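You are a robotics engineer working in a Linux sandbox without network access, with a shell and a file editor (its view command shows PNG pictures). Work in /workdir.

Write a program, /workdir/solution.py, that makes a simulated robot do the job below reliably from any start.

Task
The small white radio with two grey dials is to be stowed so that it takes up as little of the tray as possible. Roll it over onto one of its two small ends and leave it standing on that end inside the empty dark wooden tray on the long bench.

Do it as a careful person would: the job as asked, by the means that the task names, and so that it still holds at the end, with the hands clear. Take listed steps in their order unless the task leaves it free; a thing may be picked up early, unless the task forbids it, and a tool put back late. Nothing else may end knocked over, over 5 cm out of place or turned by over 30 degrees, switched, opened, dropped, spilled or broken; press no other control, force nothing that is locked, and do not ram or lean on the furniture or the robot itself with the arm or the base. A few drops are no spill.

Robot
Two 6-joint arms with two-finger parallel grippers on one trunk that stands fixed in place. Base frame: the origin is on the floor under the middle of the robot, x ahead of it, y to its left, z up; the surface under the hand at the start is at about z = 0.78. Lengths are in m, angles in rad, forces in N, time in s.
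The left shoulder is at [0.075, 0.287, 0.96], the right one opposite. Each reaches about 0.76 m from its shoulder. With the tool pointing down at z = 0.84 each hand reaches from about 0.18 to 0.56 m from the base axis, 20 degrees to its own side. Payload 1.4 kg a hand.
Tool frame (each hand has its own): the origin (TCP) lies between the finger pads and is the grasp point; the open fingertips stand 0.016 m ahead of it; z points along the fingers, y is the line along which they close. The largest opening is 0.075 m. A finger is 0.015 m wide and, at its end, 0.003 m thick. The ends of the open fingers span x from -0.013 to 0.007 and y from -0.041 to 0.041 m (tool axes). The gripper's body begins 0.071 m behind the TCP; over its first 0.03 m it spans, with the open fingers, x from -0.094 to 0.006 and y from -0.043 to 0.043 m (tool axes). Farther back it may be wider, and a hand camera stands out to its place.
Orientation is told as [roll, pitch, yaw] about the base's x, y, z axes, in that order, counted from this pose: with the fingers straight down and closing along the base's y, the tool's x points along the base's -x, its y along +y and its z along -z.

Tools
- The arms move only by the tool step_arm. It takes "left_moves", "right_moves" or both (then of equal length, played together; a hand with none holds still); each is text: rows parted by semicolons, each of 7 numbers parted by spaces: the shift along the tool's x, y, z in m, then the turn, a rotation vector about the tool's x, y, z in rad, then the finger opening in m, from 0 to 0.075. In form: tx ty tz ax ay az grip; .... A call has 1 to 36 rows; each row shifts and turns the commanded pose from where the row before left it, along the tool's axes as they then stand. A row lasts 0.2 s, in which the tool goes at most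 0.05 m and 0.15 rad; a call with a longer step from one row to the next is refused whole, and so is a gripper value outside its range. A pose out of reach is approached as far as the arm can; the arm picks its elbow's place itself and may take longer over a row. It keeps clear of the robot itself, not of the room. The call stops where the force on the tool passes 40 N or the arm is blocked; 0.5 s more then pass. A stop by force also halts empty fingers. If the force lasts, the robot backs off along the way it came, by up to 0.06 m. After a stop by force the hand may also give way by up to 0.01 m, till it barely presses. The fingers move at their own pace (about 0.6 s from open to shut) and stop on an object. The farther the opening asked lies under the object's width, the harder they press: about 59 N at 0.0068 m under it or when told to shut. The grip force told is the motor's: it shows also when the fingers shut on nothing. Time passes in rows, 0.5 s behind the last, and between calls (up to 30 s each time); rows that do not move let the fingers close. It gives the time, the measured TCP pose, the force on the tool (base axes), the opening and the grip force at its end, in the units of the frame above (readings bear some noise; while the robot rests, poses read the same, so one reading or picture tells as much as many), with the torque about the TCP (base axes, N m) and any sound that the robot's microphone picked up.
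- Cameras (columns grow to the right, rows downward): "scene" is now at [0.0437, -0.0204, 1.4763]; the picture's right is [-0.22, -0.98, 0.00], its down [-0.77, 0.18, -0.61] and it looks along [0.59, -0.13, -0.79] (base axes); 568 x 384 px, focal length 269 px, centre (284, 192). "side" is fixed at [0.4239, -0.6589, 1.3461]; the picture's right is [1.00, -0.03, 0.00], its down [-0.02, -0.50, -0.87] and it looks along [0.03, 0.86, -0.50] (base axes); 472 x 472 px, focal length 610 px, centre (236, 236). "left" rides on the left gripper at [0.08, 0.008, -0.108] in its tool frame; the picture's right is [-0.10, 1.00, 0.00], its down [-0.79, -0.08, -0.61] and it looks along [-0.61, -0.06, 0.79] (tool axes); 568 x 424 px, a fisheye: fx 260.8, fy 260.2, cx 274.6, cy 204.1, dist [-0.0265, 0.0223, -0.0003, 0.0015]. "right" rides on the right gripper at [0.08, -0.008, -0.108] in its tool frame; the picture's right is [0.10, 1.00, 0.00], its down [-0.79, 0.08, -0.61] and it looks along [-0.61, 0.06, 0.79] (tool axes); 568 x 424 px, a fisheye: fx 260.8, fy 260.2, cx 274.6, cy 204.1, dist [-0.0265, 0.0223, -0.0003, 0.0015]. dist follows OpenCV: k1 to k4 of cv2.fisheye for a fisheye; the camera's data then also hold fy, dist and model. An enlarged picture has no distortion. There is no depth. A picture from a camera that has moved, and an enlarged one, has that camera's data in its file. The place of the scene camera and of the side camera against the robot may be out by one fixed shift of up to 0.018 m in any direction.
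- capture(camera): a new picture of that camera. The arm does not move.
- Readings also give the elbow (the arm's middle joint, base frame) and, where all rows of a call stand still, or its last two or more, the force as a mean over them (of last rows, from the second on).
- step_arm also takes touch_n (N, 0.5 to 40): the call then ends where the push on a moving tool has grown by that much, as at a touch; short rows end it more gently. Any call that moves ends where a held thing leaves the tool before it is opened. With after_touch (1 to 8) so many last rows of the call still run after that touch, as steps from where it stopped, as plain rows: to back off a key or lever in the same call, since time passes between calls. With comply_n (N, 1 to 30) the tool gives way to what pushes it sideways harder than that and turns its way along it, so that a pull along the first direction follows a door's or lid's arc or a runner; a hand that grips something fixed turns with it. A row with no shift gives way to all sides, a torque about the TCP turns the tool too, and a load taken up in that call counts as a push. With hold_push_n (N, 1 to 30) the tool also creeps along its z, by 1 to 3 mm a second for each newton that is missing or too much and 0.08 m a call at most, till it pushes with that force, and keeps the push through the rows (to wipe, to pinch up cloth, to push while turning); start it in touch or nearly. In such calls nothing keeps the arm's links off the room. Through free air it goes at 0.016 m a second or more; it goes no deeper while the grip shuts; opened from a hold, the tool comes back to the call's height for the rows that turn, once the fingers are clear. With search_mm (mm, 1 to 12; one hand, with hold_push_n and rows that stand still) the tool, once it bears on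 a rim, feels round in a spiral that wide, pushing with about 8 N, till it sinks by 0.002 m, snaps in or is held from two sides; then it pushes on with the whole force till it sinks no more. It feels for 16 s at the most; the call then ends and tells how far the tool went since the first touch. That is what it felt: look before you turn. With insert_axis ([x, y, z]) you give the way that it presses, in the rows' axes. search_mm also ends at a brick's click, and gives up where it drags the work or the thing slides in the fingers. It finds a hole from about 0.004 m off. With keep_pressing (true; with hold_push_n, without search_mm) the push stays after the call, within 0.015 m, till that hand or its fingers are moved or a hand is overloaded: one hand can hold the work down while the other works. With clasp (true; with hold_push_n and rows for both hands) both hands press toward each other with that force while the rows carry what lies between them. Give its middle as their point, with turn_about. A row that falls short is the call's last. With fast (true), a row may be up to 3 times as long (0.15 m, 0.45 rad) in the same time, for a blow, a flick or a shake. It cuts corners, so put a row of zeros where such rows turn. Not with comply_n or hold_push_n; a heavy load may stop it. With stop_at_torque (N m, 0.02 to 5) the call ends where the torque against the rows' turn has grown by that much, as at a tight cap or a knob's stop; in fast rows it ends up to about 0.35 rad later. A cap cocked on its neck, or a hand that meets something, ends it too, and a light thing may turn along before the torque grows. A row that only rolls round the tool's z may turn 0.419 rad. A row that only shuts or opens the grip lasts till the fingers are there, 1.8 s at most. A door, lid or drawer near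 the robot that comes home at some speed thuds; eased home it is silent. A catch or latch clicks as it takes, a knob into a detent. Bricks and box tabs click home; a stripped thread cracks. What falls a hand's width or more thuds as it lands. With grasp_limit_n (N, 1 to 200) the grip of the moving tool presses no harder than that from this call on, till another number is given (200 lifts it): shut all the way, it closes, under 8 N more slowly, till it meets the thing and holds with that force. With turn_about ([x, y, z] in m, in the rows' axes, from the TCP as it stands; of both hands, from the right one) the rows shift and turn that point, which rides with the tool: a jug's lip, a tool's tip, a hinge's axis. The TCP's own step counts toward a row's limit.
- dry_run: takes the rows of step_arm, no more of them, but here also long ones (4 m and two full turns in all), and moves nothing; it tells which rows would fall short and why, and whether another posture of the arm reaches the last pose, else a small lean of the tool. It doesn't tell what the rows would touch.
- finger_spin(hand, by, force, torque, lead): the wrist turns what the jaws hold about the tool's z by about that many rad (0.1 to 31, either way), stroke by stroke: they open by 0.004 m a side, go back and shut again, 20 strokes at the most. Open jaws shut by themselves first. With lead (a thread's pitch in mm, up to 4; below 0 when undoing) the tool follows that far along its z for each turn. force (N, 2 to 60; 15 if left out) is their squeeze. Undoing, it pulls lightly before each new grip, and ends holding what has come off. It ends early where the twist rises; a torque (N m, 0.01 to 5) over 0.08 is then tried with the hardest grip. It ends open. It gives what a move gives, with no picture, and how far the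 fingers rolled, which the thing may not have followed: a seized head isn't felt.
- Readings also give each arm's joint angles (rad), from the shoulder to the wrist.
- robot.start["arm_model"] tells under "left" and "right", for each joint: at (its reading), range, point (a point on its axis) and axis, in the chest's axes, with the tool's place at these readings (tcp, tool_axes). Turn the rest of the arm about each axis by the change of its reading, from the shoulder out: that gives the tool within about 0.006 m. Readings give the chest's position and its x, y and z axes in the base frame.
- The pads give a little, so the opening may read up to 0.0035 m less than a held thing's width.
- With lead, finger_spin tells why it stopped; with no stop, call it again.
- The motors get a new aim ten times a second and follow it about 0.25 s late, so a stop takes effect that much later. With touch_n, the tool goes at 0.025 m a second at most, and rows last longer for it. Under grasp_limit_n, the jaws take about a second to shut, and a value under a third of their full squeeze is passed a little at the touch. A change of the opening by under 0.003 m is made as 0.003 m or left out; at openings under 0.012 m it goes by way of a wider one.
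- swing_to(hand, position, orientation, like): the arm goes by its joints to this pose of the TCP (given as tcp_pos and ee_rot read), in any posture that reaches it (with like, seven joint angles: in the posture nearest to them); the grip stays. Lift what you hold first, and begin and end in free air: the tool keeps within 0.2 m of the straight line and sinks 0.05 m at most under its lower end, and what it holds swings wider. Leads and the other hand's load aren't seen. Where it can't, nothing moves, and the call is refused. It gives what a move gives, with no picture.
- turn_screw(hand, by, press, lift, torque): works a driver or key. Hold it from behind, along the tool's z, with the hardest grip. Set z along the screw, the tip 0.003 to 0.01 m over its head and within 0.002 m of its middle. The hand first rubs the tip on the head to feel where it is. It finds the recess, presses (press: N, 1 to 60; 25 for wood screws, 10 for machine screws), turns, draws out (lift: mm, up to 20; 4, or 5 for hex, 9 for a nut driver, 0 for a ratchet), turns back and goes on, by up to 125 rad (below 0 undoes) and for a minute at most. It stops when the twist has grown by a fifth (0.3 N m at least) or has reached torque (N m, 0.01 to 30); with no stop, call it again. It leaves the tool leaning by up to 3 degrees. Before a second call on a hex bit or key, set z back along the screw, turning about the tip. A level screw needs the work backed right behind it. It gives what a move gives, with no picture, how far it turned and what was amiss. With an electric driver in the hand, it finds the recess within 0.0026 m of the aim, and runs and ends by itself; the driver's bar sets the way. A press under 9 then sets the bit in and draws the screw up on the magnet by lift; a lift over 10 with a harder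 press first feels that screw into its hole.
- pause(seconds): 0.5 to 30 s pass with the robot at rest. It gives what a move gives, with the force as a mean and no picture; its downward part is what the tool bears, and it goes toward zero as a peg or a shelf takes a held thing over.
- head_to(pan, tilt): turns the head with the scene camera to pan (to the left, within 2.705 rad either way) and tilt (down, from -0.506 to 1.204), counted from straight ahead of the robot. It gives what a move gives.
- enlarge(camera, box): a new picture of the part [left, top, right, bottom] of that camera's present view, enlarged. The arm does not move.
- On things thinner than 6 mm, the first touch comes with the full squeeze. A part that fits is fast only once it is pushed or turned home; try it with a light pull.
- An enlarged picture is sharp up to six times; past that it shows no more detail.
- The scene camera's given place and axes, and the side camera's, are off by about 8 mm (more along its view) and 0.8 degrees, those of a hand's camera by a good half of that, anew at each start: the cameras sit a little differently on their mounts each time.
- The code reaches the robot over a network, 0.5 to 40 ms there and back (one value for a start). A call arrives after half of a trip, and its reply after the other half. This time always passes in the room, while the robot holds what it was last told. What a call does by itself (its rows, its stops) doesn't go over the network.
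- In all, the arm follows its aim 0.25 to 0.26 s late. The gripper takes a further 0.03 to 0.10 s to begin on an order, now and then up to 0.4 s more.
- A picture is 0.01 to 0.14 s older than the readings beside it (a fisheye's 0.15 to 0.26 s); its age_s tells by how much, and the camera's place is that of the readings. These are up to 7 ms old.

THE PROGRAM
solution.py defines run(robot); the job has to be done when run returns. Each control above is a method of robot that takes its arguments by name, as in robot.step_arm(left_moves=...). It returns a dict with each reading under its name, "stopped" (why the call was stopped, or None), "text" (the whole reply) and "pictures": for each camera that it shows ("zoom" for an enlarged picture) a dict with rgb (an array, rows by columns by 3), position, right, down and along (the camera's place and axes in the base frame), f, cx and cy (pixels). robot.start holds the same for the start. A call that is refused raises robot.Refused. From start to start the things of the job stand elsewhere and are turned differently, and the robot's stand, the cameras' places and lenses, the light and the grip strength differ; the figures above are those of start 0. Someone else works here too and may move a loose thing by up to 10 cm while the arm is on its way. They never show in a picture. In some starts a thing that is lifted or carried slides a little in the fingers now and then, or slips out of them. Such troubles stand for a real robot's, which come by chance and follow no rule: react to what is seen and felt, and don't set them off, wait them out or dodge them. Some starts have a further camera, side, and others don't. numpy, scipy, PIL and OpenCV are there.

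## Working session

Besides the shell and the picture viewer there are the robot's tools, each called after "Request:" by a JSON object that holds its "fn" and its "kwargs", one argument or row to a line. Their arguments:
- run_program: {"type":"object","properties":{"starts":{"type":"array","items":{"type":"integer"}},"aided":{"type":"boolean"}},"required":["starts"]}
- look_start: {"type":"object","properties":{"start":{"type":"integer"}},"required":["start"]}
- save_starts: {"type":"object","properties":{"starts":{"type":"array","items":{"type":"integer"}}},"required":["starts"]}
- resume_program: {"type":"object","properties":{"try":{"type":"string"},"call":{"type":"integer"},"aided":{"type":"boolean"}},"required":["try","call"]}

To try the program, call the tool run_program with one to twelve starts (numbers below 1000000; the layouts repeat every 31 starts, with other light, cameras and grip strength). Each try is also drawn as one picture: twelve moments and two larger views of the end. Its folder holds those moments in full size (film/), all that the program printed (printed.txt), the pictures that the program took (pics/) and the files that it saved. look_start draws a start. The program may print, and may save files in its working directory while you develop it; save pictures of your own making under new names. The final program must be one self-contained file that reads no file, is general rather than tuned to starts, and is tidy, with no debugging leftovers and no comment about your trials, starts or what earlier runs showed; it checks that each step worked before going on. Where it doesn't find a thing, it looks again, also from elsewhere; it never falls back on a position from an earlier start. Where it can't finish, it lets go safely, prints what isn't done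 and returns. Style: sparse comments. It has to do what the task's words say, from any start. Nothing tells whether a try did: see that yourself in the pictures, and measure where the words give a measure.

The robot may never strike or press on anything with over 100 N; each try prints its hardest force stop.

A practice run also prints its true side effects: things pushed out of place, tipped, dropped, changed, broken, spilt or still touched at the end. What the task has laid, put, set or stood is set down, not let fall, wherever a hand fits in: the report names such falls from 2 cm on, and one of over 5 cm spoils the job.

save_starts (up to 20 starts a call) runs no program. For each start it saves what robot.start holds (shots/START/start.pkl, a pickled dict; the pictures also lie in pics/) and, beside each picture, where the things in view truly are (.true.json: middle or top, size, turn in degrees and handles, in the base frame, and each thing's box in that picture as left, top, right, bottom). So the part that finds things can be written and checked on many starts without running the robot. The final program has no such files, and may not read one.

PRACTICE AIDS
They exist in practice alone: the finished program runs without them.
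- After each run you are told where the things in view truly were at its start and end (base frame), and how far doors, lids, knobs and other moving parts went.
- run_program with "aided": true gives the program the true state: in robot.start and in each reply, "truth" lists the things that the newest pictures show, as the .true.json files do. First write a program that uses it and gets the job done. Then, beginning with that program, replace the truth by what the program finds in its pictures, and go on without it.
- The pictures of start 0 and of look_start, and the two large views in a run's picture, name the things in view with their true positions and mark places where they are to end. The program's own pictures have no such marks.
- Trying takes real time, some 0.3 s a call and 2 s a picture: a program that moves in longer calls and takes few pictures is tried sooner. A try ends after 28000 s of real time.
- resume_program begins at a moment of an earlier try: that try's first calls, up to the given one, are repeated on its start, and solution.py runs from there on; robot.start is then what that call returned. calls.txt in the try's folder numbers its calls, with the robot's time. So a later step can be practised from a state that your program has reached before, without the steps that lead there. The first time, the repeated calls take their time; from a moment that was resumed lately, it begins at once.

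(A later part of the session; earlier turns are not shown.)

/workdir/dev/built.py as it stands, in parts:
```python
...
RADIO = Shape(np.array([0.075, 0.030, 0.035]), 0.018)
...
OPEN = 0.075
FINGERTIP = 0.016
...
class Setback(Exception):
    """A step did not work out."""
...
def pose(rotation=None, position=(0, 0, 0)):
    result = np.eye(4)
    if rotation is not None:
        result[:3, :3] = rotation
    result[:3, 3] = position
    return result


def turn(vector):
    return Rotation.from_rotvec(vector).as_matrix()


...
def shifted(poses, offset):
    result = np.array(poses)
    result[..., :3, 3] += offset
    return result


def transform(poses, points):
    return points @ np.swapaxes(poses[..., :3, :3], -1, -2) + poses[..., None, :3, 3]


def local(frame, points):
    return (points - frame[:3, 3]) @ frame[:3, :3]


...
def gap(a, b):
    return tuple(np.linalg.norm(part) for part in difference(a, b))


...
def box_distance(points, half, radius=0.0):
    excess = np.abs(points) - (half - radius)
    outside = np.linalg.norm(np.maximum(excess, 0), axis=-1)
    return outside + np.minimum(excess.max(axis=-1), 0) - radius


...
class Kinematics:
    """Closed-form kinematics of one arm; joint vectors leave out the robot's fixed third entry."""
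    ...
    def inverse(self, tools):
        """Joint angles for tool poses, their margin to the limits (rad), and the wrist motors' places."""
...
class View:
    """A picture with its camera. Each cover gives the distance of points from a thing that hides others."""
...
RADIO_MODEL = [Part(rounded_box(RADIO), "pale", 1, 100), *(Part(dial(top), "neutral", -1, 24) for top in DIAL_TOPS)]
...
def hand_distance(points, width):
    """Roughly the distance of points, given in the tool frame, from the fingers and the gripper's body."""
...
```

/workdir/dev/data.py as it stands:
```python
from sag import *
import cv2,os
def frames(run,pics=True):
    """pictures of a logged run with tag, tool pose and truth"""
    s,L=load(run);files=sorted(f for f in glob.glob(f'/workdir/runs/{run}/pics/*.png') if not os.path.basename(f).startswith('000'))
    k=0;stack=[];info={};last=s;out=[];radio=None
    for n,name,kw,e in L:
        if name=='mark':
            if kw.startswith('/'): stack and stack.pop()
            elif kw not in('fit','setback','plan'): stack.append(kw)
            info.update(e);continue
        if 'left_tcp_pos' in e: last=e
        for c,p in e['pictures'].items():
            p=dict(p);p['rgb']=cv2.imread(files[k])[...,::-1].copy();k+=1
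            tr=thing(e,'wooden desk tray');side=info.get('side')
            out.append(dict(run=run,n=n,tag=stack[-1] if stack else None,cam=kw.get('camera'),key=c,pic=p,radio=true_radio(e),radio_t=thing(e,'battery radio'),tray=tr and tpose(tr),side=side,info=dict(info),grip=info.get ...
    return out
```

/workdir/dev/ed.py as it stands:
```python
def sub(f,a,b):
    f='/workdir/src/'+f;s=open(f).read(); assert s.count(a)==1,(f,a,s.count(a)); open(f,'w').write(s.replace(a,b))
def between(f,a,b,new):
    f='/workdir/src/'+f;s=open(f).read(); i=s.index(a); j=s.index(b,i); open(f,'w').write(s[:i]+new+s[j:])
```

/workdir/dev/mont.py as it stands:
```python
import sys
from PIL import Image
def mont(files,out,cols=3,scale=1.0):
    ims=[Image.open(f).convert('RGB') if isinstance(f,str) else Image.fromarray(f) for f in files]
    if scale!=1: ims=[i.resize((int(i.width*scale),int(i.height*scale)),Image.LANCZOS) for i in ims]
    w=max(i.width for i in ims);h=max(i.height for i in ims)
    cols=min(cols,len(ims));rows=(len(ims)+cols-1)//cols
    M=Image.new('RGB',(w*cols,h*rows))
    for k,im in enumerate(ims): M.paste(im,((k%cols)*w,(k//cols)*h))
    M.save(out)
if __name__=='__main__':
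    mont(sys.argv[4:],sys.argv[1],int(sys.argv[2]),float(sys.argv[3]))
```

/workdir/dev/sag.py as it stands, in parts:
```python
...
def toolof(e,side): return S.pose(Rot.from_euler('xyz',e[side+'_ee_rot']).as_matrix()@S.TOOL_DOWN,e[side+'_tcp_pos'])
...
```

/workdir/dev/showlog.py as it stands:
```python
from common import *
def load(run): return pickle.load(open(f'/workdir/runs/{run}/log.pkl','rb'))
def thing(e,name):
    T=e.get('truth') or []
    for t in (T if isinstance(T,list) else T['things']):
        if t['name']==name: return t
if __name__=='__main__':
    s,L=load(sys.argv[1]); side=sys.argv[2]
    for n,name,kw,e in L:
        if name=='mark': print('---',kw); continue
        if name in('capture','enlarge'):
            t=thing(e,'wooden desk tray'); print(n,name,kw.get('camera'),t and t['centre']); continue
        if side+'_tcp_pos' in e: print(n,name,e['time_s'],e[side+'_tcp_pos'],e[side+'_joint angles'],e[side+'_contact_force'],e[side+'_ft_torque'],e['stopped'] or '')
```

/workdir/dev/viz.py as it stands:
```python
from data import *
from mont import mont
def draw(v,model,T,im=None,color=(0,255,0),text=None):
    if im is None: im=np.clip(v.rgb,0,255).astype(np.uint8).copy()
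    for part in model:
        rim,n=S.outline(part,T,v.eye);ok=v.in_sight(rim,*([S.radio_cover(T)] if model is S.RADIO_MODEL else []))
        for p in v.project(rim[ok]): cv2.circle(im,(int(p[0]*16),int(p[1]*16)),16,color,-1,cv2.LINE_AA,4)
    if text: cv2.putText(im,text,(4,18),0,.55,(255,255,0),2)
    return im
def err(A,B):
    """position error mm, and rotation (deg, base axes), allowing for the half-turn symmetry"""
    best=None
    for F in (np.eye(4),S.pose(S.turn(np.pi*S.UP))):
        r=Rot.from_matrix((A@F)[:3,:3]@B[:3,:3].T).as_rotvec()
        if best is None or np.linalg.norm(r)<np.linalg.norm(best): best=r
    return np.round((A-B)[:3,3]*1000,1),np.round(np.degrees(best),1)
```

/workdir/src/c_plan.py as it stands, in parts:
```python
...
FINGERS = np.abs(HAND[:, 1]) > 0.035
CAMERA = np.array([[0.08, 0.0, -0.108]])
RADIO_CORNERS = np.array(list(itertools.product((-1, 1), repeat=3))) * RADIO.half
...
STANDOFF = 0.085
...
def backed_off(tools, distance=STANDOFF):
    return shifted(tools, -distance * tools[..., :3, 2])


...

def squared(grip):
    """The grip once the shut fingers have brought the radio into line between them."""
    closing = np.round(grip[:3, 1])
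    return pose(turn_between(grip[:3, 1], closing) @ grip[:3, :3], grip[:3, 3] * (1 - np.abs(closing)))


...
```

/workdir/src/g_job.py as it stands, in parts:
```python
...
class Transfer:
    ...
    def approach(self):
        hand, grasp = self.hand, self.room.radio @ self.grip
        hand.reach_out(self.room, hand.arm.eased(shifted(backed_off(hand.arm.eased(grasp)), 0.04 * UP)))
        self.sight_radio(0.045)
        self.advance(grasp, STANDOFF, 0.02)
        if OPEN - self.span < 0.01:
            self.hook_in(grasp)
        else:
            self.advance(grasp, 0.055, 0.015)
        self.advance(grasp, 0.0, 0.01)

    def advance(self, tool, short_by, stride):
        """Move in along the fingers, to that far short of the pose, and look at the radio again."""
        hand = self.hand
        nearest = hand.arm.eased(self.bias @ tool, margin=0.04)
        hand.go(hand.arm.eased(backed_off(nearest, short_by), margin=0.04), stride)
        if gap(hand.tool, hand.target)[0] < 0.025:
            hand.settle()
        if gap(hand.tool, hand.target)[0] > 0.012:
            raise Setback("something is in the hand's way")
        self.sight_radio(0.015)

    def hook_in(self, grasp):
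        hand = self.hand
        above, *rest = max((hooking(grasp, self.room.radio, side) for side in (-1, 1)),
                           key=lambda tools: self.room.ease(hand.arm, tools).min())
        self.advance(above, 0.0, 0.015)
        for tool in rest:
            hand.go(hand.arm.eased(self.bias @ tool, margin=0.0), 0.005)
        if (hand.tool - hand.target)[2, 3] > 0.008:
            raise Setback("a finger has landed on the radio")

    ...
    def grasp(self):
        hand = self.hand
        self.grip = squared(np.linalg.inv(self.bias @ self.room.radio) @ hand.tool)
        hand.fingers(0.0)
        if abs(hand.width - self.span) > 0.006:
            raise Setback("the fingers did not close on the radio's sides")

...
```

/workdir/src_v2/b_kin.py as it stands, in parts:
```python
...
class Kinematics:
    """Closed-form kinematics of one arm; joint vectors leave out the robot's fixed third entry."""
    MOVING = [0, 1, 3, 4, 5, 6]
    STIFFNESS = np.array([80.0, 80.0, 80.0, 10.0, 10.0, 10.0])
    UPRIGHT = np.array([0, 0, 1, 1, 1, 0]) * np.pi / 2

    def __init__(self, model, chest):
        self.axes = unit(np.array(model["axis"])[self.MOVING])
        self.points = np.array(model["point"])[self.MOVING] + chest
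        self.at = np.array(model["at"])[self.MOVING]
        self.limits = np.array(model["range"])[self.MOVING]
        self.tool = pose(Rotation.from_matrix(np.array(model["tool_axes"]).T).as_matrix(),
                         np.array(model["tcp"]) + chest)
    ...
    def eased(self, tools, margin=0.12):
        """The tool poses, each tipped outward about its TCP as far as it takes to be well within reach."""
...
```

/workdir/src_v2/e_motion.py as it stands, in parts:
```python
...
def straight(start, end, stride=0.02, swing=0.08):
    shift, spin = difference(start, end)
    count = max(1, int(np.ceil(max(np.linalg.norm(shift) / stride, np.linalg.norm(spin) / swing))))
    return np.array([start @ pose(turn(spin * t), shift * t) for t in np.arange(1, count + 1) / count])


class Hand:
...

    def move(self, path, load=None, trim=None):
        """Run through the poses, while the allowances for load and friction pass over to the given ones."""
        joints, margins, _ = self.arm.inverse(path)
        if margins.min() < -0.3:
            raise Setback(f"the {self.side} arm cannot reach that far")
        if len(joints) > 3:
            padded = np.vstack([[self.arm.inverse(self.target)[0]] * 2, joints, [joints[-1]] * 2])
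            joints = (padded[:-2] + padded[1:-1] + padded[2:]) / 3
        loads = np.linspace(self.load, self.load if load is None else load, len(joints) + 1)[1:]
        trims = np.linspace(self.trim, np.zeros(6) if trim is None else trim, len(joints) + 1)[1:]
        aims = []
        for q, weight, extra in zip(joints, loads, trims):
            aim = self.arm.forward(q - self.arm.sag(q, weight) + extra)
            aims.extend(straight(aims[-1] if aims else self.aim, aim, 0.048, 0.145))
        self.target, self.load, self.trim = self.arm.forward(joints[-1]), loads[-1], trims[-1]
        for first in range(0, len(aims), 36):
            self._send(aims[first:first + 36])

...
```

View /workdir/pics/a.png

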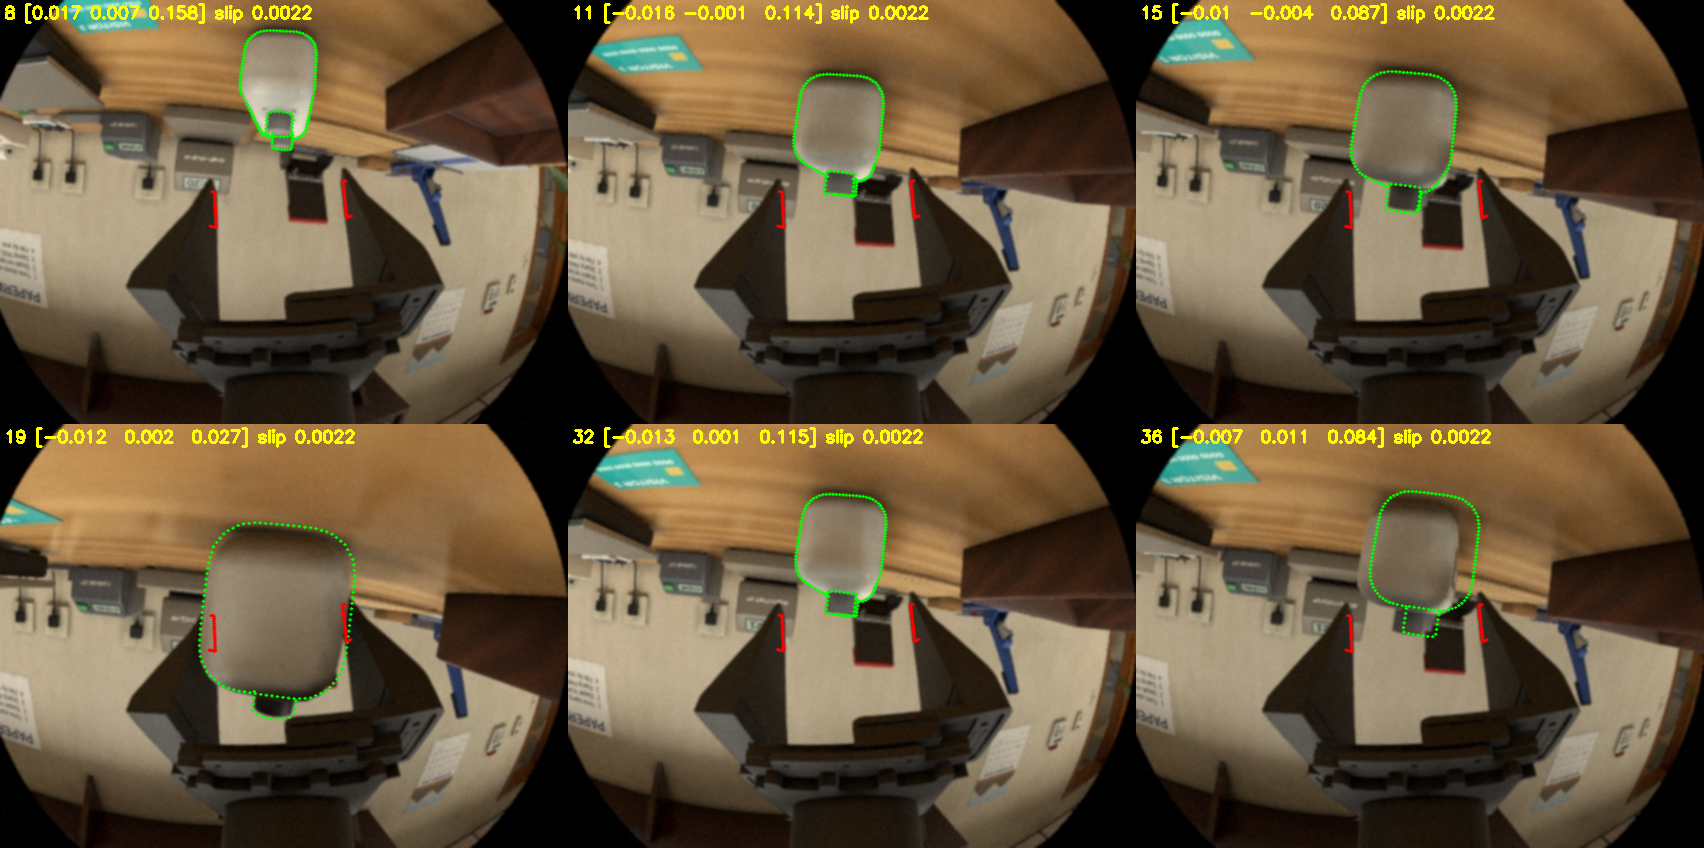

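```bash
cd /workdir/dev; cat sag.py; cat > t34.py <<'E'
from sag import *
def series(run):
    s,L=load(run);arms={k:S.Kinematics(s['arm_model'][k],np.array(s['chest position'])) for k in('left','right')}
    aim={k:toolof(s,k) for k in arms};last=s;out=[];stack=[]
    for n,name,kw,e in L:
        if name=='mark':
            if kw.startswith('/'): stack and stack.pop()
            elif kw not in('fit','setback','plan'): stack.append(kw)
            continue
        if name=='step_arm':
            side='left' if 'left_moves' in kw else 'right';A=[aim[side]]
            for row in kw[side+'_moves'].split(';'):
                v=np.array(row.split(),float);A.append(A[-1]@S.pose(S.turn(v[3:6]),v[:3]))
            aim[side]=A[-1];arm=arms[side]
            if e['stopped']: return out
            q=arm.inverse(np.array(A))[0];q0=arm.inverse(toolof(last,side))[0];q1=arm.inverse(toolof(e,side))[0]
            out.append(dict(run=run,n=n,side=side,tag=list(stack),aim=q,q0=q0,q1=q1,w=e[side+'_gripper_width']))
        if 'left_tcp_pos' in e: last=e
    return out
if __name__=='__main__':
  for d in sorted(glob.glob('/workdir/runs/*/log.pkl')):
    run=d.split('/')[-2]
    if int(run[:3])<14 or run[:3]=='025': continue
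    R=[r for r in series(run) if 'advance' in r['tag'] and len(r['aim'])>2]
    for side in('left','right'):
        X=[r for r in R if r['side']==side]
        if len(X)<3: continue
        mv=np.array([r['q1']-r['q0'] for r in X]);er=np.array([r['aim'][-1]-r['q1'] for r in X])
        txt=''
        for j in range(6):
            p=er[mv[:,j]>.008,j];m=er[mv[:,j]<-.008,j]
            txt+=f" j{j}:"+(f"{np.median(p)*1000:4.0f}" if len(p) else '   .')+(f"{np.median(m)*1000:4.0f}" if len(m) else '   .')
        print(run.ljust(12),side[0],str(len(X)).rjust(2),txt)
E
python t34.py
```

```text
from showlog import *
from scipy.spatial.transform import Rotation as Rot
def toolof(e,side): return S.pose(Rot.from_euler('xyz',e[side+'_ee_rot']).as_matrix()@S.TOOL_DOWN,e[side+'_tcp_pos'])
def true_radio(e):
    r=thing(e,'battery radio');a=thing(e,'battery radio volume dial');b=thing(e,'battery radio tuning dial')
    if r and r['tilt']==0: return tpose(r)
    if not r or not (a or b): return None
    z=-np.array((a or b)['axis']);z/=np.linalg.norm(z);c=np.array(r['centre'])
    if a and b: x=np.array(b['centre'])-a['centre']
    else:
        d=np.array((a or b)['centre'])-c; d-=z*(d@z); d/=np.linalg.norm(d); sg=-1 if a else 1
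        x=S.turn(z*sg*np.arctan2(.003,.033))@d*sg
    x-=z*(x@z);x/=np.linalg.norm(x)
    return S.pose(np.column_stack([x,np.cross(z,x),z]),c)
def torque(arm,q,p):
    M=arm._moves(q)
    return np.array([ (m[:3,:3]@a)@np.cross(p-S.transform(m,pt[None])[0],[0,0,-1.]) for m,a,pt in zip(M,arm.axes,arm.points)])
if __name__=='__main__':
  for run in sys.argv[2:]:
    s,L=load(run);side=sys.argv[1]
    arm=S.Kinematics(s['arm_model'][side],np.array(s['chest position']));aim=toolof(s,side)
    for n,name,kw,e in L:
        if name=='mark': print('---',kw); continue
        if name=='capture':
            R=true_radio(e)
            if R is not None: 
                G=np.linalg.inv(T)@R; print('    radio in tool',G[:3,3],G[:3,0],G[:3,1],'long',R[:3,0])
        if name=='step_arm' and side+'_moves' in kw:
            for row in kw[side+'_moves'].split(';'):
                v=np.array(row.split(),float);aim=aim@S.pose(S.turn(v[3:6]),v[:3])
            T=toolof(e,side);q=np.array(e[side+'_joint angles'])[arm.MOVING]
            print(n,np.round(q-arm.inverse(aim)[0],3),np.round(torque(arm,q,T[:3,3]+0.015*T[:3,2]),3),np.round(q-arm.inverse(T)[0],3))
            if e['stopped']: break
016_start15  l 13  j0:   3  -5 j1:  12  -7 j2:   2  -7 j3:   0  -7 j4:   5  -7 j5:   5  -7
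016_start16  l 11  j0:   2  -4 j1:   4 -22 j2:  13  -9 j3:  -2  -5 j4:   9 -10 j5:   1  -6
016_start16  r  4  j0:   .  -4 j1:  14   . j2:   2   . j3:   .  -5 j4:   7   . j5:   .  -7
016_start17  l  6  j0:   .  -4 j1:   7   . j2:   8   . j3:   .  -4 j4:   .  -6 j5:   .  -1
016_start17  r  3  j0:   0  -1 j1:   7   . j2:   5 -10 j3:   .  -6 j4:   .  -6 j5:   .  -6
016_start18  l  3  j0:   4  -5 j1:   9   . j2:   5   . j3:   .  -5 j4:   5  -8 j5:   2  -4
016_start18  r 10  j0:   4  -5 j1:  14   . j2:  -0 -11 j3:   .   2 j4:   6  -9 j5:   3  -7
016_start19  l 12  j0:   1  -3 j1:   5   . j2:  13  -4 j3:   .  -6 j4:   5  -7 j5:   1  -4
016_start20  l  6  j0:   3  -3 j1:  10   . j2:   8  -8 j3:   . -11 j4:   6  -1 j5:   5  -1
016_start20  r  3  j0:   .  -3 j1:  11   . j2:   8  -4 j3:   . -10 j4:   .  -8 j5:   .  -7
018_start23  r 12  j0:   .  -4 j1:   9   . j2:   5  -5 j3:   .  -7 j4:   4 -12 j5:   3 -10
022_start2   r  3  j0:   4   . j1:  14   . j2:   2   . j3:   .  -7 j4:   .   . j5:   5   .
022_start21  r  3  j0:   .   . j1:   8   . j2:  12  -8 j3:   .  -4 j4:   2   . j5:   9  -4
022_start23  r  3  j0:   .  -3 j1:  10   . j2:  11  -8 j3:   . -13 j4:   3   . j5:   5  -9
022_start3   l  3  j0:   0  -2 j1:  13   . j2:  -7 -12 j3:   .   4 j4:   .  -5 j5:  -1   0
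022_start3   r  3  j0:   .  -4 j1:   7   . j2: -16   5 j3:   3   9 j4:   .   . j5:   .  -4
023_start12  l  9  j0:   1  -4 j1:  18  -5 j2: -11 -18 j3:   .  -2 j4:   1  -2 j5:   3  -5
023_start26  r  9  j0:   4   . j1:  11   . j2:   5 -11 j3:  11  -5 j4:   4   . j5:   5   .
023_start5   l  9  j0:   .  -4 j1:  11   . j2:   5  -6 j3:   .  -4 j4:   .  -5 j5:   .  -4
024_start0   l  3  j0:   .  -3 j1:  12   . j2:  -1 -16 j3:   .  -2 j4:   .  -2 j5:   .  -3
024_start0   r  7  j0:   4  -4 j1:  14   . j2:   8  -3 j3:   .  -6 j4:  12   . j5:   .  -6
024_start13  l  6  j0:   .  -3 j1:   7 -21 j2:  19 -13 j3:   . -12 j4:   7  -6 j5:   .  -4
024_start13  r  6  j0:   .  -6 j1:  13 -19 j2:   5  -8 j3:   .  -6 j4:   .  -7 j5:   5  -5
024_start17  l  6  j0:   .  -5 j1:  12 -13 j2:  -4 -13 j3:   .  -2 j4:   .  -5 j5:   4  -7
024_start19  l  3  j0:   .  -3 j1:   6   . j2:   9   . j3:   .  -6 j4:   8   . j5:   .  -4
024_start19  r  3  j0:   .  -5 j1:  10   . j2:   8   . j3:   .  -8 j4:   .  -1 j5:   8  -7
024_start24  l  3  j0:   .  -2 j1:  12   . j2:   7  -6 j3:   . -12 j4:   .  -4 j5:   .  -7
024_start4   l  4  j0:   .  -4 j1:   4   . j2:  12  18 j3:   . -13 j4:  10  -3 j5:   .  -1
024_start4   r  3  j0:   .   1 j1:  11   . j2:   .  -6 j3:   8 -12 j4:   .   . j5:  12   .
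024_start7   l  3  j0:   3  -1 j1:   9   . j2:   1   7 j3:  -3  -3 j4:   5  -8 j5:   3   .
024_start7   r  3  j0:   .  -3 j1:  11   . j2:   3   . j3:   .  -1 j4:   .  -6 j5:   .  -3
024_start9   l  6  j0:  -0  -8 j1:  12   . j2:   1 -19 j3:  18  -7 j4:   3   . j5:   3   .
026_start0   r  3  j0:   0  -5 j1:  12   . j2: -10   1 j3:   .   2 j4:   9   . j5:   .  -4
026_start4   l  5  j0:   .  -6 j1:  11   . j2:  27   8 j3:   . -19 j4:   .  -2 j5:   .  -5
026_start4   r  3  j0:   .  -0 j1:  27   . j2:   . -38 j3:   .  -2 j4:   .   . j5:   7   .
```

```bash
cd /workdir; cp -r src src_v3; cd dev; python - <<'E'
from ed import *
sub('b_kin.py','''    UPRIGHT = np''','''    FRICTION = np.array([0.0035, 0.010, 0.006, 0.005, 0.006, 0.004])
    UPRIGHT = np''')
between('e_motion.py','''    def move(self, path''','''        aims = []''','''    def move(self, path, load=None, trim=None):
        """Run through the poses. The aim allows for the load, and leads each joint by what friction holds back."""
        joints, margins, _ = self.arm.inverse(path)
        if margins.min() < -0.3:
            raise Setback(f"the {self.side} arm cannot reach that far")
        start = self.arm.inverse(self.target)[0]
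        if len(joints) > 3:
            padded = np.vstack([start, start, joints, joints[-1], joints[-1]])
            joints = (padded[:-2] + padded[1:-1] + padded[2:]) / 3
        loads = np.linspace(self.load, self.load if load is None else load, len(joints) + 1)[1:]
        steps = joints - np.vstack([start, start, start, joints])[:len(joints)]
        trims = self.arm.FRICTION * np.tanh(steps / 0.005) if trim is None else [trim]
''')
sub('c_plan.py','''def squared(grip):''','''def centred(tools, radio):
    """The tool poses, each moved across to where both open fingers keep farthest from the radio."""
    options = np.array([shifted(tools, step * tools[:, :3, 1]) for step in np.linspace(-0.008, 0.008, 33)])
    room = box_distance(local(radio, transform(options, PADS)), *RADIO).min(-1)
    return options[np.argmax(room, axis=0), np.arange(len(tools))]


def squared(grip):''')
sub('c_plan.py','''CAMERA = np''','''PADS = np.array(list(itertools.product((-0.013, 0.007), (-OPEN / 2, OPEN / 2), (FINGERTIP, 0.0, -0.02, -0.04))))
CAMERA = np''')
between('g_job.py','''        self.advance(grasp, STANDOFF''','''        if gap(hand.tool, hand.target)[0] < 0.025''','''        self.advance(self.way_in(grasp, STANDOFF, 0.02))
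        if OPEN - self.span < 0.01:
            self.hook_in(grasp)
        else:
            self.advance(self.way_in(grasp, 0.055, 0.015))
        self.advance(self.way_in(grasp, 0.0, 0.01))

    def way_in(self, grasp, short_by, stride):
        """A path along the fingers, to that far short of the grasp."""
        arm = self.hand.arm
        end = backed_off(arm.eased(self.bias @ grasp, margin=0.04), short_by)
        return centred(straight(self.hand.target, arm.eased(end, margin=0.04), stride), self.bias @ self.room.radio)

    def advance(self, path):
        hand = self.hand
        hand.move(path)
''')
sub('g_job.py','self.advance(above, 0.0, 0.015)','self.advance(straight(hand.target, hand.arm.eased(self.bias @ above, margin=0.04)))')
E
sed -n '/def approach/,/def sight_radio/p' ../src/g_job.py; cd ..; ./build.sh
```

```text
    def approach(self):
        hand, grasp = self.hand, self.room.radio @ self.grip
        hand.reach_out(self.room, hand.arm.eased(shifted(backed_off(hand.arm.eased(grasp)), 0.04 * UP)))
        self.sight_radio(0.045)
        self.advance(self.way_in(grasp, STANDOFF, 0.02))
        if OPEN - self.span < 0.01:
            self.hook_in(grasp)
        else:
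            self.advance(self.way_in(grasp, 0.055, 0.015))
        self.advance(self.way_in(grasp, 0.0, 0.01))

    def way_in(self, grasp, short_by, stride):
        """A path along the fingers, to that far short of the grasp."""
        arm = self.hand.arm
        end = backed_off(arm.eased(self.bias @ grasp, margin=0.04), short_by)
        return centred(straight(self.hand.target, arm.eased(end, margin=0.04), stride), self.bias @ self.room.radio)

    def advance(self, path):
        hand = self.hand
        hand.move(path)
        if gap(hand.tool, hand.target)[0] < 0.025:
            hand.settle()
        if gap(hand.tool, hand.target)[0] > 0.012:
            raise Setback("something is in the hand's way")
        self.sight_radio(0.015)

    def hook_in(self, grasp):
        hand = self.hand
        above, *rest = max((hooking(grasp, self.room.radio, side) for side in (-1, 1)),
                           key=lambda tools: self.room.ease(hand.arm, tools).min())
        self.advance(straight(hand.target, hand.arm.eased(self.bias @ above, margin=0.04)))
        for tool in rest:
            hand.go(hand.arm.eased(self.bias @ tool, margin=0.0), 0.005)
        if (hand.tool - hand.target)[2, 3] > 0.008:
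            raise Setback("a finger has landed on the radio")

    def sight_radio(self, tolerance):
1352 solution.py
```

```bash
cd /workdir/dev; cat > t35.py <<'E'
from viz import *
from S import *
run=sys.argv[1];ns=[int(a) for a in sys.argv[2:]]
s,L=load(run);ims=[]
for f in frames(run):
    if f['n'] in ns and f['key'] in('left','right'):
        side=f['side'];tool=f['tool'];w=f['reply'][side+'_gripper_width']
        v=View(f['pic'],lambda p:hand_distance(local(tool,p),w))
        for n,name,kw,e in L:
            if name=='mark' and kw=='fit' and n==f['n']: print(n,np.round(e['sighting'][1],2),np.round(e['sighting'][2],2),local(tool,e['sighting'][0][:3,3]))
        ims+=[draw(v,RADIO_MODEL,f['info']['bias']@f['info']['room_radio']),(v.maps['pale']*255).astype(np.uint8),(v.maps['neutral']*255).astype(np.uint8)]
        print(v.rgb[200,280],v.rgb[130,280],v.rgb[60,280],v.rgb[270,60],v.maps['light'][200,280])
mont(ims,'/workdir/pics/a.png')
E
python t35.py 026_start4 19
```

```text
19 [1.   0.   0.46] [0.48 0.   0.  ] [-0.0216  0.0014  0.0234]
19 [1.   0.   0.54] [0.43 0.   0.23] [-0.0278 -0.0028  0.0388]
19 [1.   0.   0.46] [0.5 0.  0. ] [-0.0216  0.0014  0.0233]
19 [1.   0.   0.46] [0.48 0.   0.  ] [-0.0216  0.0014  0.0234]
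19 [1.   0.   0.58] [0.46 0.   0.22] [-0.0289 -0.0044  0.0424]
19 [1.   0.   0.46] [0.48 0.   0.  ] [-0.0216  0.0014  0.0234]
19 [1.   0.   0.46] [0.48 0.   0.  ] [-0.0216  0.0014  0.0234]
19 [1.   0.   0.58] [0.48 0.   0.22] [-0.0292 -0.0045  0.0426]
19 [1.  0.  0.5] [0.42 0.   0.18] [-0.0274 -0.0023  0.0383]
19 [1.   0.   0.54] [0.36 0.   0.05] [-0.0321  0.0075  0.0451]
[127.135  109.1311  86.3686] [103.0884  85.3401  62.4402] [150.1684 106.6555  59.4674] [183.6186 168.1188 139.1504] -0.0483551025390625
```

Request:
{"fn": "run_program", "kwargs": {
  "starts": [4,0,8,11,23,28],
  "aided": true
}}

```text
start 4: the program ran to its end; ended at 98 s after 54 calls; force stops 0; side effects: none; picture: runs/027_start4/film.png
truly, at the start (base frame, m): battery radio middle [0.625, -0.059, 0.815], turned -162.0 degrees; wooden desk tray middle [0.475, 0.178, 0.807], turned 94.0 degrees; battery radio tuning dial middle [0.593, -0.066, 0.858], turned to -0.0 degrees (shut 0.0, open 270.0); visitor badge middle [0.56, -0.23, 0.78], turned -87.0 degrees; battery radio volume dial middle [0.656, -0.046, 0.858], turned to -0.0 degrees (shut 0.0, open 240.0)
truly, at the end (base frame, m): battery radio middle [0.425, 0.12, 0.859], turned -97.0 degrees; wooden desk tray middle [0.475, 0.178, 0.807], turned 94.0 degrees; postal scale tare key middle [0.552, -0.445, 0.81], slid to -0.0 (shut 0.0, open 0.002); taxi receipt middle [0.57, 0.43, 0.781], its own corners [[0.53, 0.462, 0.78], [0.525, 0.406, 0.78], [0.61, 0.398, 0.78], [0.615, 0.455, 0.78]], 100% lying open; battery radio tuning dial middle [0.442, 0.08, 0.892], turned to 0.0 degrees (shut 0.0, open 270.0); visitor badge middle [0.56, -0.23, 0.78], turned -87.0 degrees; postal scale middle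 [0.63, -0.39, 0.799], turned -90.0 degrees; top bench drawer near the plant middle [0.488, 0.38, 0.64], slid to 0.0 (shut 0.0, open 0.39); battery radio volume dial middle [0.442, 0.08, 0.826], turned to 0.0 degrees (shut 0.0, open 240.0)
truly, parts that move: battery radio tuning dial turns from 0 (shut) to 270 (open) degrees: -0 at the start, -0 to -0 on the way, 0 at the end; battery radio volume dial turns from 0 (shut) to 240 (open) degrees: -0 at the start, -0 to -0 on the way, 0 at the end; top bench drawer near the plant slides from 0 (shut) to 390 (open) mm: 0 at the start, 0 to 0 on the way, 0 at the end; postal scale tare key slides from 0 (shut) to 2 (open) mm: -0 at the start, -0 to -0 on the way, -0 at the end; label printer print key slides from 0 (shut) to 2 (open) mm: -0 at the start, -0 to -0 on the way, -0 at the end; label printer lid turns from 0 (shut) to 95 (open) degrees: -0 at the start, -0 to -0 on the way, -0 at the end; two-hole punch lever turns from 0 (shut) to 50 (open) degrees: -0 at the start, -0 to -0 on the way, -0 at the end
Setback: the radio is no longer where it was.
Done: the radio stands on its end inside the tray.

start 0: the program ran to its end; ended at 77 s after 43 calls; force stops 0; side effects: none; picture: runs/027_start0/film.png
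truly, at the start (base frame, m): battery radio middle [0.58, -0.125, 0.815], turned -53.0 degrees; wooden desk tray middle [0.45, 0.1, 0.807], turned 90.0 degrees; battery radio volume dial middle [0.558, -0.1, 0.858], turned to -0.0 degrees (shut 0.0, open 240.0); battery radio tuning dial middle [0.598, -0.153, 0.858], turned to -0.0 degrees (shut 0.0, open 270.0); visitor badge middle [0.51, -0.33, 0.78], turned -87.0 degrees; taxi receipt middle [0.52, 0.33, 0.781], its own corners [[0.48, 0.362, 0.78], [0.475, 0.306, 0.78], [0.56, 0.298, 0.78], [0.565, 0.355, 0.78]], 100% lying open
truly, at the end (base frame, m): battery radio middle [0.469, 0.08, 0.859], turned -16.0 degrees; wooden desk tray middle [0.45, 0.1, 0.807], turned 90.0 degrees; postal scale tare key middle [0.502, -0.545, 0.81], slid to -0.0 (shut 0.0, open 0.002); visitor badge middle [0.51, -0.33, 0.78], turned -87.0 degrees; taxi receipt middle [0.52, 0.33, 0.781], its own corners [[0.48, 0.362, 0.78], [0.475, 0.306, 0.78], [0.56, 0.298, 0.78], [0.565, 0.355, 0.78]], 100% lying open; postal scale middle [0.58, -0.49, 0.799], turned -90.0 degrees; battery radio volume dial middle [0.43, 0.1, 0.892], turned to 0.0 degrees (shut 0.0, open 240.0); battery radio tuning dial middle [0.43, 0.1, 0.826], turned to 0.0 degrees (shut 0.0, open 270.0); top bench drawer near the plant middle [0.438, 0.28, 0.64], slid to 0.0 (shut 0.0, open 0.39)
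truly, parts that move: battery radio volume dial turns from 0 (shut) to 240 (open) degrees: -0 at the start, -0 to 0.5 on the way, 0 at the end; battery radio tuning dial turns from 0 (shut) to 270 (open) degrees: -0 at the start, -0 to -0 on the way, 0 at the end; top bench drawer near the plant slides from 0 (shut) to 390 (open) mm: 0 at the start, 0 to 0 on the way, 0 at the end; postal scale tare key slides from 0 (shut) to 2 (open) mm: -0 at the start, -0 to -0 on the way, -0 at the end; two-hole punch lever turns from 0 (shut) to 50 (open) degrees: -0 at the start, -0 to -0 on the way, -0 at the end; label printer print key slides from 0 (shut) to 2 (open) mm: -0 at the start, -0 to -0 on the way, -0 at the end; heavy stapler lever turns from 0 (shut) to 50 (open) degrees: -0 at the start, -0 to -0 on the way, -0 at the end
Done: the radio stands on its end inside the tray.

start 8: the program ran to its end; ended at 111 s after 65 calls; force stops 0; side effects: none; picture: runs/027_start8/film.png
truly, at the start (base frame, m): battery radio middle [0.518, -0.075, 0.815], turned 109.0 degrees; wooden desk tray middle [0.36, 0.172, 0.807], turned 172.0 degrees; postal scale tare key middle [0.502, -0.495, 0.81], slid to -0.0 (shut 0.0, open 0.002); battery radio tuning dial middle [0.51, -0.043, 0.858], turned to 0.0 degrees (shut 0.0, open 270.0); battery radio volume dial middle [0.532, -0.105, 0.858], turned to 0.0 degrees (shut 0.0, open 240.0); visitor badge middle [0.51, -0.28, 0.78], turned -87.0 degrees; postal scale middle [0.58, -0.44, 0.799], turned -90.0 degrees
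truly, at the end (base frame, m): battery radio middle [0.386, 0.194, 0.859], turned -127.0 degrees; wooden desk tray middle [0.36, 0.172, 0.807], turned 172.0 degrees; battery radio tuning dial middle [0.355, 0.164, 0.892], turned to 0.0 degrees (shut 0.0, open 270.0); postal scale tare key middle [0.502, -0.495, 0.81], slid to -0.0 (shut 0.0, open 0.002); battery radio volume dial middle [0.355, 0.164, 0.826], turned to 0.0 degrees (shut 0.0, open 240.0); taxi receipt middle [0.52, 0.38, 0.781], its own corners [[0.48, 0.412, 0.78], [0.475, 0.356, 0.78], [0.56, 0.348, 0.78], [0.565, 0.405, 0.78]], 100% lying open; visitor badge middle [0.51, -0.28, 0.78], turned -87.0 degrees; postal scale middle [0.58, -0.44, 0.799], turned -90.0 degrees; top bench drawer near the plant middle [0.438, 0.33, 0.64], slid to 0.0 (shut 0.0, open 0.39)
truly, parts that move: postal scale tare key slides from 0 (shut) to 2 (open) mm: -0 at the start, -0 to -0 on the way, -0 at the end; battery radio tuning dial turns from 0 (shut) to 270 (open) degrees: 0 at the start, 0 to 0 on the way, 0 at the end; battery radio volume dial turns from 0 (shut) to 240 (open) degrees: 0 at the start, 0 to 0 on the way, 0 at the end; top bench drawer near the plant slides from 0 (shut) to 390 (open) mm: 0 at the start, 0 to 0 on the way, 0 at the end; middle bench drawer near the plant slides from 0 (shut) to 390 (open) mm: 0 at the start, 0 to 0 on the way, 0 at the end
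Setback: the left arm stopped: stopped in row 7 (left hand): the held thing left the tool; the commanded pose is now the measured one.
Done: the radio stands on its end inside the tray.

start 11: the program ran to its end; ended at 92 s after 51 calls; force stops 0; side effects: none; picture: runs/027_start11/film.png
truly, at the start (base frame, m): battery radio middle [0.499, -0.034, 0.815], turned 172.0 degrees; wooden desk tray middle [0.401, 0.169, 0.807], turned 8.0 degrees; battery radio tuning dial middle [0.467, -0.026, 0.858], turned to 0.0 degrees (shut 0.0, open 270.0); postal scale tare key middle [0.502, -0.495, 0.81], slid to -0.0 (shut 0.0, open 0.002); battery radio volume dial middle [0.532, -0.036, 0.858], turned to 0.0 degrees (shut 0.0, open 240.0); visitor badge middle [0.51, -0.28, 0.78], turned -87.0 degrees; postal scale middle [0.58, -0.44, 0.799], turned -90.0 degrees; taxi receipt middle [0.52, 0.38, 0.781], its own corners [[0.48, 0.412, 0.78], [0.475, 0.355, 0.78], [0.56, 0.348, 0.78], [0.565, 0.405, 0.78]], 100% lying open; top bench drawer near the plant middle [0.438, 0.33, 0.64], slid to 0.0 (shut 0.0, open 0.39)
truly, at the end (base frame, m): battery radio middle [0.408, 0.125, 0.859], turned 90.0 degrees; wooden desk tray middle [0.401, 0.169, 0.807], turned 8.0 degrees; battery radio tuning dial middle [0.405, 0.169, 0.892], turned to 0.0 degrees (shut 0.0, open 270.0); postal scale tare key middle [0.502, -0.495, 0.81], slid to -0.0 (shut 0.0, open 0.002); taxi receipt middle [0.52, 0.38, 0.781], its own corners [[0.48, 0.412, 0.78], [0.475, 0.355, 0.78], [0.56, 0.348, 0.78], [0.565, 0.405, 0.78]], 100% lying open; battery radio volume dial middle [0.405, 0.169, 0.826], turned to 0.0 degrees (shut 0.0, open 240.0); visitor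 badge middle [0.51, -0.28, 0.78], turned -87.0 degrees; postal scale middle [0.58, -0.44, 0.799], turned -90.0 degrees; top bench drawer near the plant middle [0.438, 0.33, 0.64], slid to 0.0 (shut 0.0, open 0.39)
truly, parts that move: battery radio tuning dial turns from 0 (shut) to 270 (open) degrees: 0 at the start, 0 to 0 on the way, 0 at the end; postal scale tare key slides from 0 (shut) to 2 (open) mm: -0 at the start, -0 to -0 on the way, -0 at the end; battery radio volume dial turns from 0 (shut) to 240 (open) degrees: 0 at the start, 0 to 0 on the way, 0 at the end; top bench drawer near the plant slides from 0 (shut) to 390 (open) mm: 0 at the start, 0 to 0 on the way, 0 at the end; middle bench drawer near the plant slides from 0 (shut) to 390 (open) mm: 0 at the start, 0 to 0 on the way, 0 at the end; heavy stapler lever turns from 0 (shut) to 50 (open) degrees: -0 at the start, -0 to -0 on the way, -0 at the end
Setback: the radio is no longer where it was.
Done: the radio stands on its end inside the tray.

start 23: the program ran to its end; ended at 70 s after 44 calls; force stops 0; side effects: none; picture: runs/027_start23/film.png
truly, at the start (base frame, m): battery radio middle [0.587, -0.161, 0.815], turned -33.0 degrees; wooden desk tray middle [0.334, 0.038, 0.807], turned 173.0 degrees; battery radio volume dial middle [0.558, -0.145, 0.858], turned to -0.0 degrees (shut 0.0, open 240.0); taxi receipt middle [0.52, 0.33, 0.781], its own corners [[0.48, 0.362, 0.78], [0.475, 0.306, 0.78], [0.56, 0.298, 0.78], [0.565, 0.355, 0.78]], 100% lying open; visitor badge middle [0.51, -0.33, 0.78], turned -87.0 degrees; battery radio tuning dial middle [0.613, -0.181, 0.858], turned to -0.0 degrees (shut 0.0, open 270.0); top bench drawer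 near the plant middle [0.438, 0.28, 0.64], slid to 0.0 (shut 0.0, open 0.39); postal scale tare key middle [0.502, -0.545, 0.81], slid to -0.0 (shut 0.0, open 0.002); postal scale middle [0.58, -0.49, 0.799], turned -90.0 degrees
truly, at the end (base frame, m): battery radio middle [0.291, 0.088, 0.859], turned 33.0 degrees; wooden desk tray middle [0.334, 0.038, 0.807], turned 173.0 degrees; postal scale tare key middle [0.502, -0.545, 0.81], slid to -0.0 (shut 0.0, open 0.002); visitor badge middle [0.51, -0.33, 0.78], turned -87.0 degrees; taxi receipt middle [0.52, 0.33, 0.781], its own corners [[0.48, 0.362, 0.78], [0.475, 0.306, 0.78], [0.56, 0.298, 0.78], [0.565, 0.355, 0.78]], 100% lying open; postal scale middle [0.58, -0.49, 0.799], turned -90.0 degrees; battery radio volume dial middle [0.31, 0.049, 0.892], turned to 0.0 degrees (shut 0.0, open 240.0); plant leaf middle [0.2, 0.831, 0.917], turned to -0.1 degrees (shut -40.0, open 40.0); battery radio tuning dial middle [0.31, 0.049, 0.826], turned to 0.0 degrees (shut 0.0, open 270.0); top bench drawer near the plant middle [0.438, 0.28, 0.64], slid to 0.0 (shut 0.0, open 0.39)
truly, parts that move: battery radio volume dial turns from 0 (shut) to 240 (open) degrees: -0 at the start, -0 to -0 on the way, 0 at the end; battery radio tuning dial turns from 0 (shut) to 270 (open) degrees: -0 at the start, -0 to -0 on the way, 0 at the end; top bench drawer near the plant slides from 0 (shut) to 390 (open) mm: 0 at the start, 0 to 0 on the way, 0 at the end; postal scale tare key slides from 0 (shut) to 2 (open) mm: -0 at the start, -0 to -0 on the way, -0 at the end; plant leaf turns from -40 (shut) to 40 (open) degrees: -0.1 at the start, -0.1 to -0.1 on the way, -0.1 at the end; label printer print key slides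 from 0 (shut) to 2 (open) mm: -0 at the start, -0 to -0 on the way, -0 at the end; two-hole punch lever turns from 0 (shut) to 50 (open) degrees: -0 at the start, -0 to -0 on the way, -0 at the end; label printer lid turns from 0 (shut) to 95 (open) degrees: -0 at the start, -0 to -0 on the way, -0 at the end
Done: the radio stands on its end inside the tray.

start 28: the program ran to its end; ended at 67 s after 40 calls; force stops 0; side effects: none; picture: runs/027_start28/film.png
truly, at the start (base frame, m): battery radio middle [0.565, -0.212, 0.815], turned -145.0 degrees; wooden desk tray middle [0.395, 0.062, 0.807], turned -13.0 degrees; battery radio tuning dial middle [0.536, -0.228, 0.858], turned to 0.0 degrees (shut 0.0, open 270.0); taxi receipt middle [0.52, 0.33, 0.781], its own corners [[0.48, 0.362, 0.78], [0.475, 0.306, 0.78], [0.56, 0.298, 0.78], [0.565, 0.355, 0.78]], 100% lying open; visitor badge middle [0.51, -0.33, 0.78], turned -87.0 degrees; battery radio volume dial middle [0.59, -0.191, 0.858], turned to 0.0 degrees (shut 0.0, open 240.0); top bench drawer near the plant middle [0.438, 0.28, 0.64], slid to 0.0 (shut 0.0, open 0.39); postal scale tare key middle [0.502, -0.545, 0.81], slid to -0.0 (shut 0.0, open 0.002); postal scale middle [0.58, -0.49, 0.799], turned -90.0 degrees
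truly, at the end (base frame, m): battery radio middle [0.416, 0.061, 0.859], turned 161.0 degrees; wooden desk tray middle [0.395, 0.062, 0.807], turned -13.0 degrees; postal scale tare key middle [0.502, -0.545, 0.81], slid to -0.0 (shut 0.0, open 0.002); visitor badge middle [0.51, -0.33, 0.78], turned -87.0 degrees; taxi receipt middle [0.52, 0.33, 0.781], its own corners [[0.48, 0.362, 0.78], [0.475, 0.306, 0.78], [0.56, 0.298, 0.78], [0.565, 0.355, 0.78]], 100% lying open; postal scale middle [0.58, -0.49, 0.799], turned -90.0 degrees; battery radio tuning dial middle [0.374, 0.073, 0.892], turned to 0.0 degrees (shut 0.0, open 270.0); battery radio volume dial middle [0.374, 0.073, 0.826], turned to 0.0 degrees (shut 0.0, open 240.0); top bench drawer near the plant middle [0.438, 0.28, 0.64], slid to 0.0 (shut 0.0, open 0.39)
truly, parts that move: battery radio tuning dial turns from 0 (shut) to 270 (open) degrees: 0 at the start, 0 to 0 on the way, 0 at the end; battery radio volume dial turns from 0 (shut) to 240 (open) degrees: 0 at the start, 0 to 0 on the way, 0 at the end; top bench drawer near the plant slides from 0 (shut) to 390 (open) mm: 0 at the start, 0 to 0 on the way, 0 at the end; postal scale tare key slides from 0 (shut) to 2 (open) mm: -0 at the start, -0 to -0 on the way, -0 at the end; label printer print key slides from 0 (shut) to 2 (open) mm: -0 at the start, -0 to -0 on the way, -0 at the end; label printer lid turns from 0 (shut) to 95 (open) degrees: -0 at the start, -0 to -0 on the way, -0 at the end; plant leaf turns from -40 (shut) to 40 (open) degrees: -0.1 at the start, -0.1 to -0.1 on the way, -0.1 at the end
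Done: the radio stands on its end inside the tray.
```

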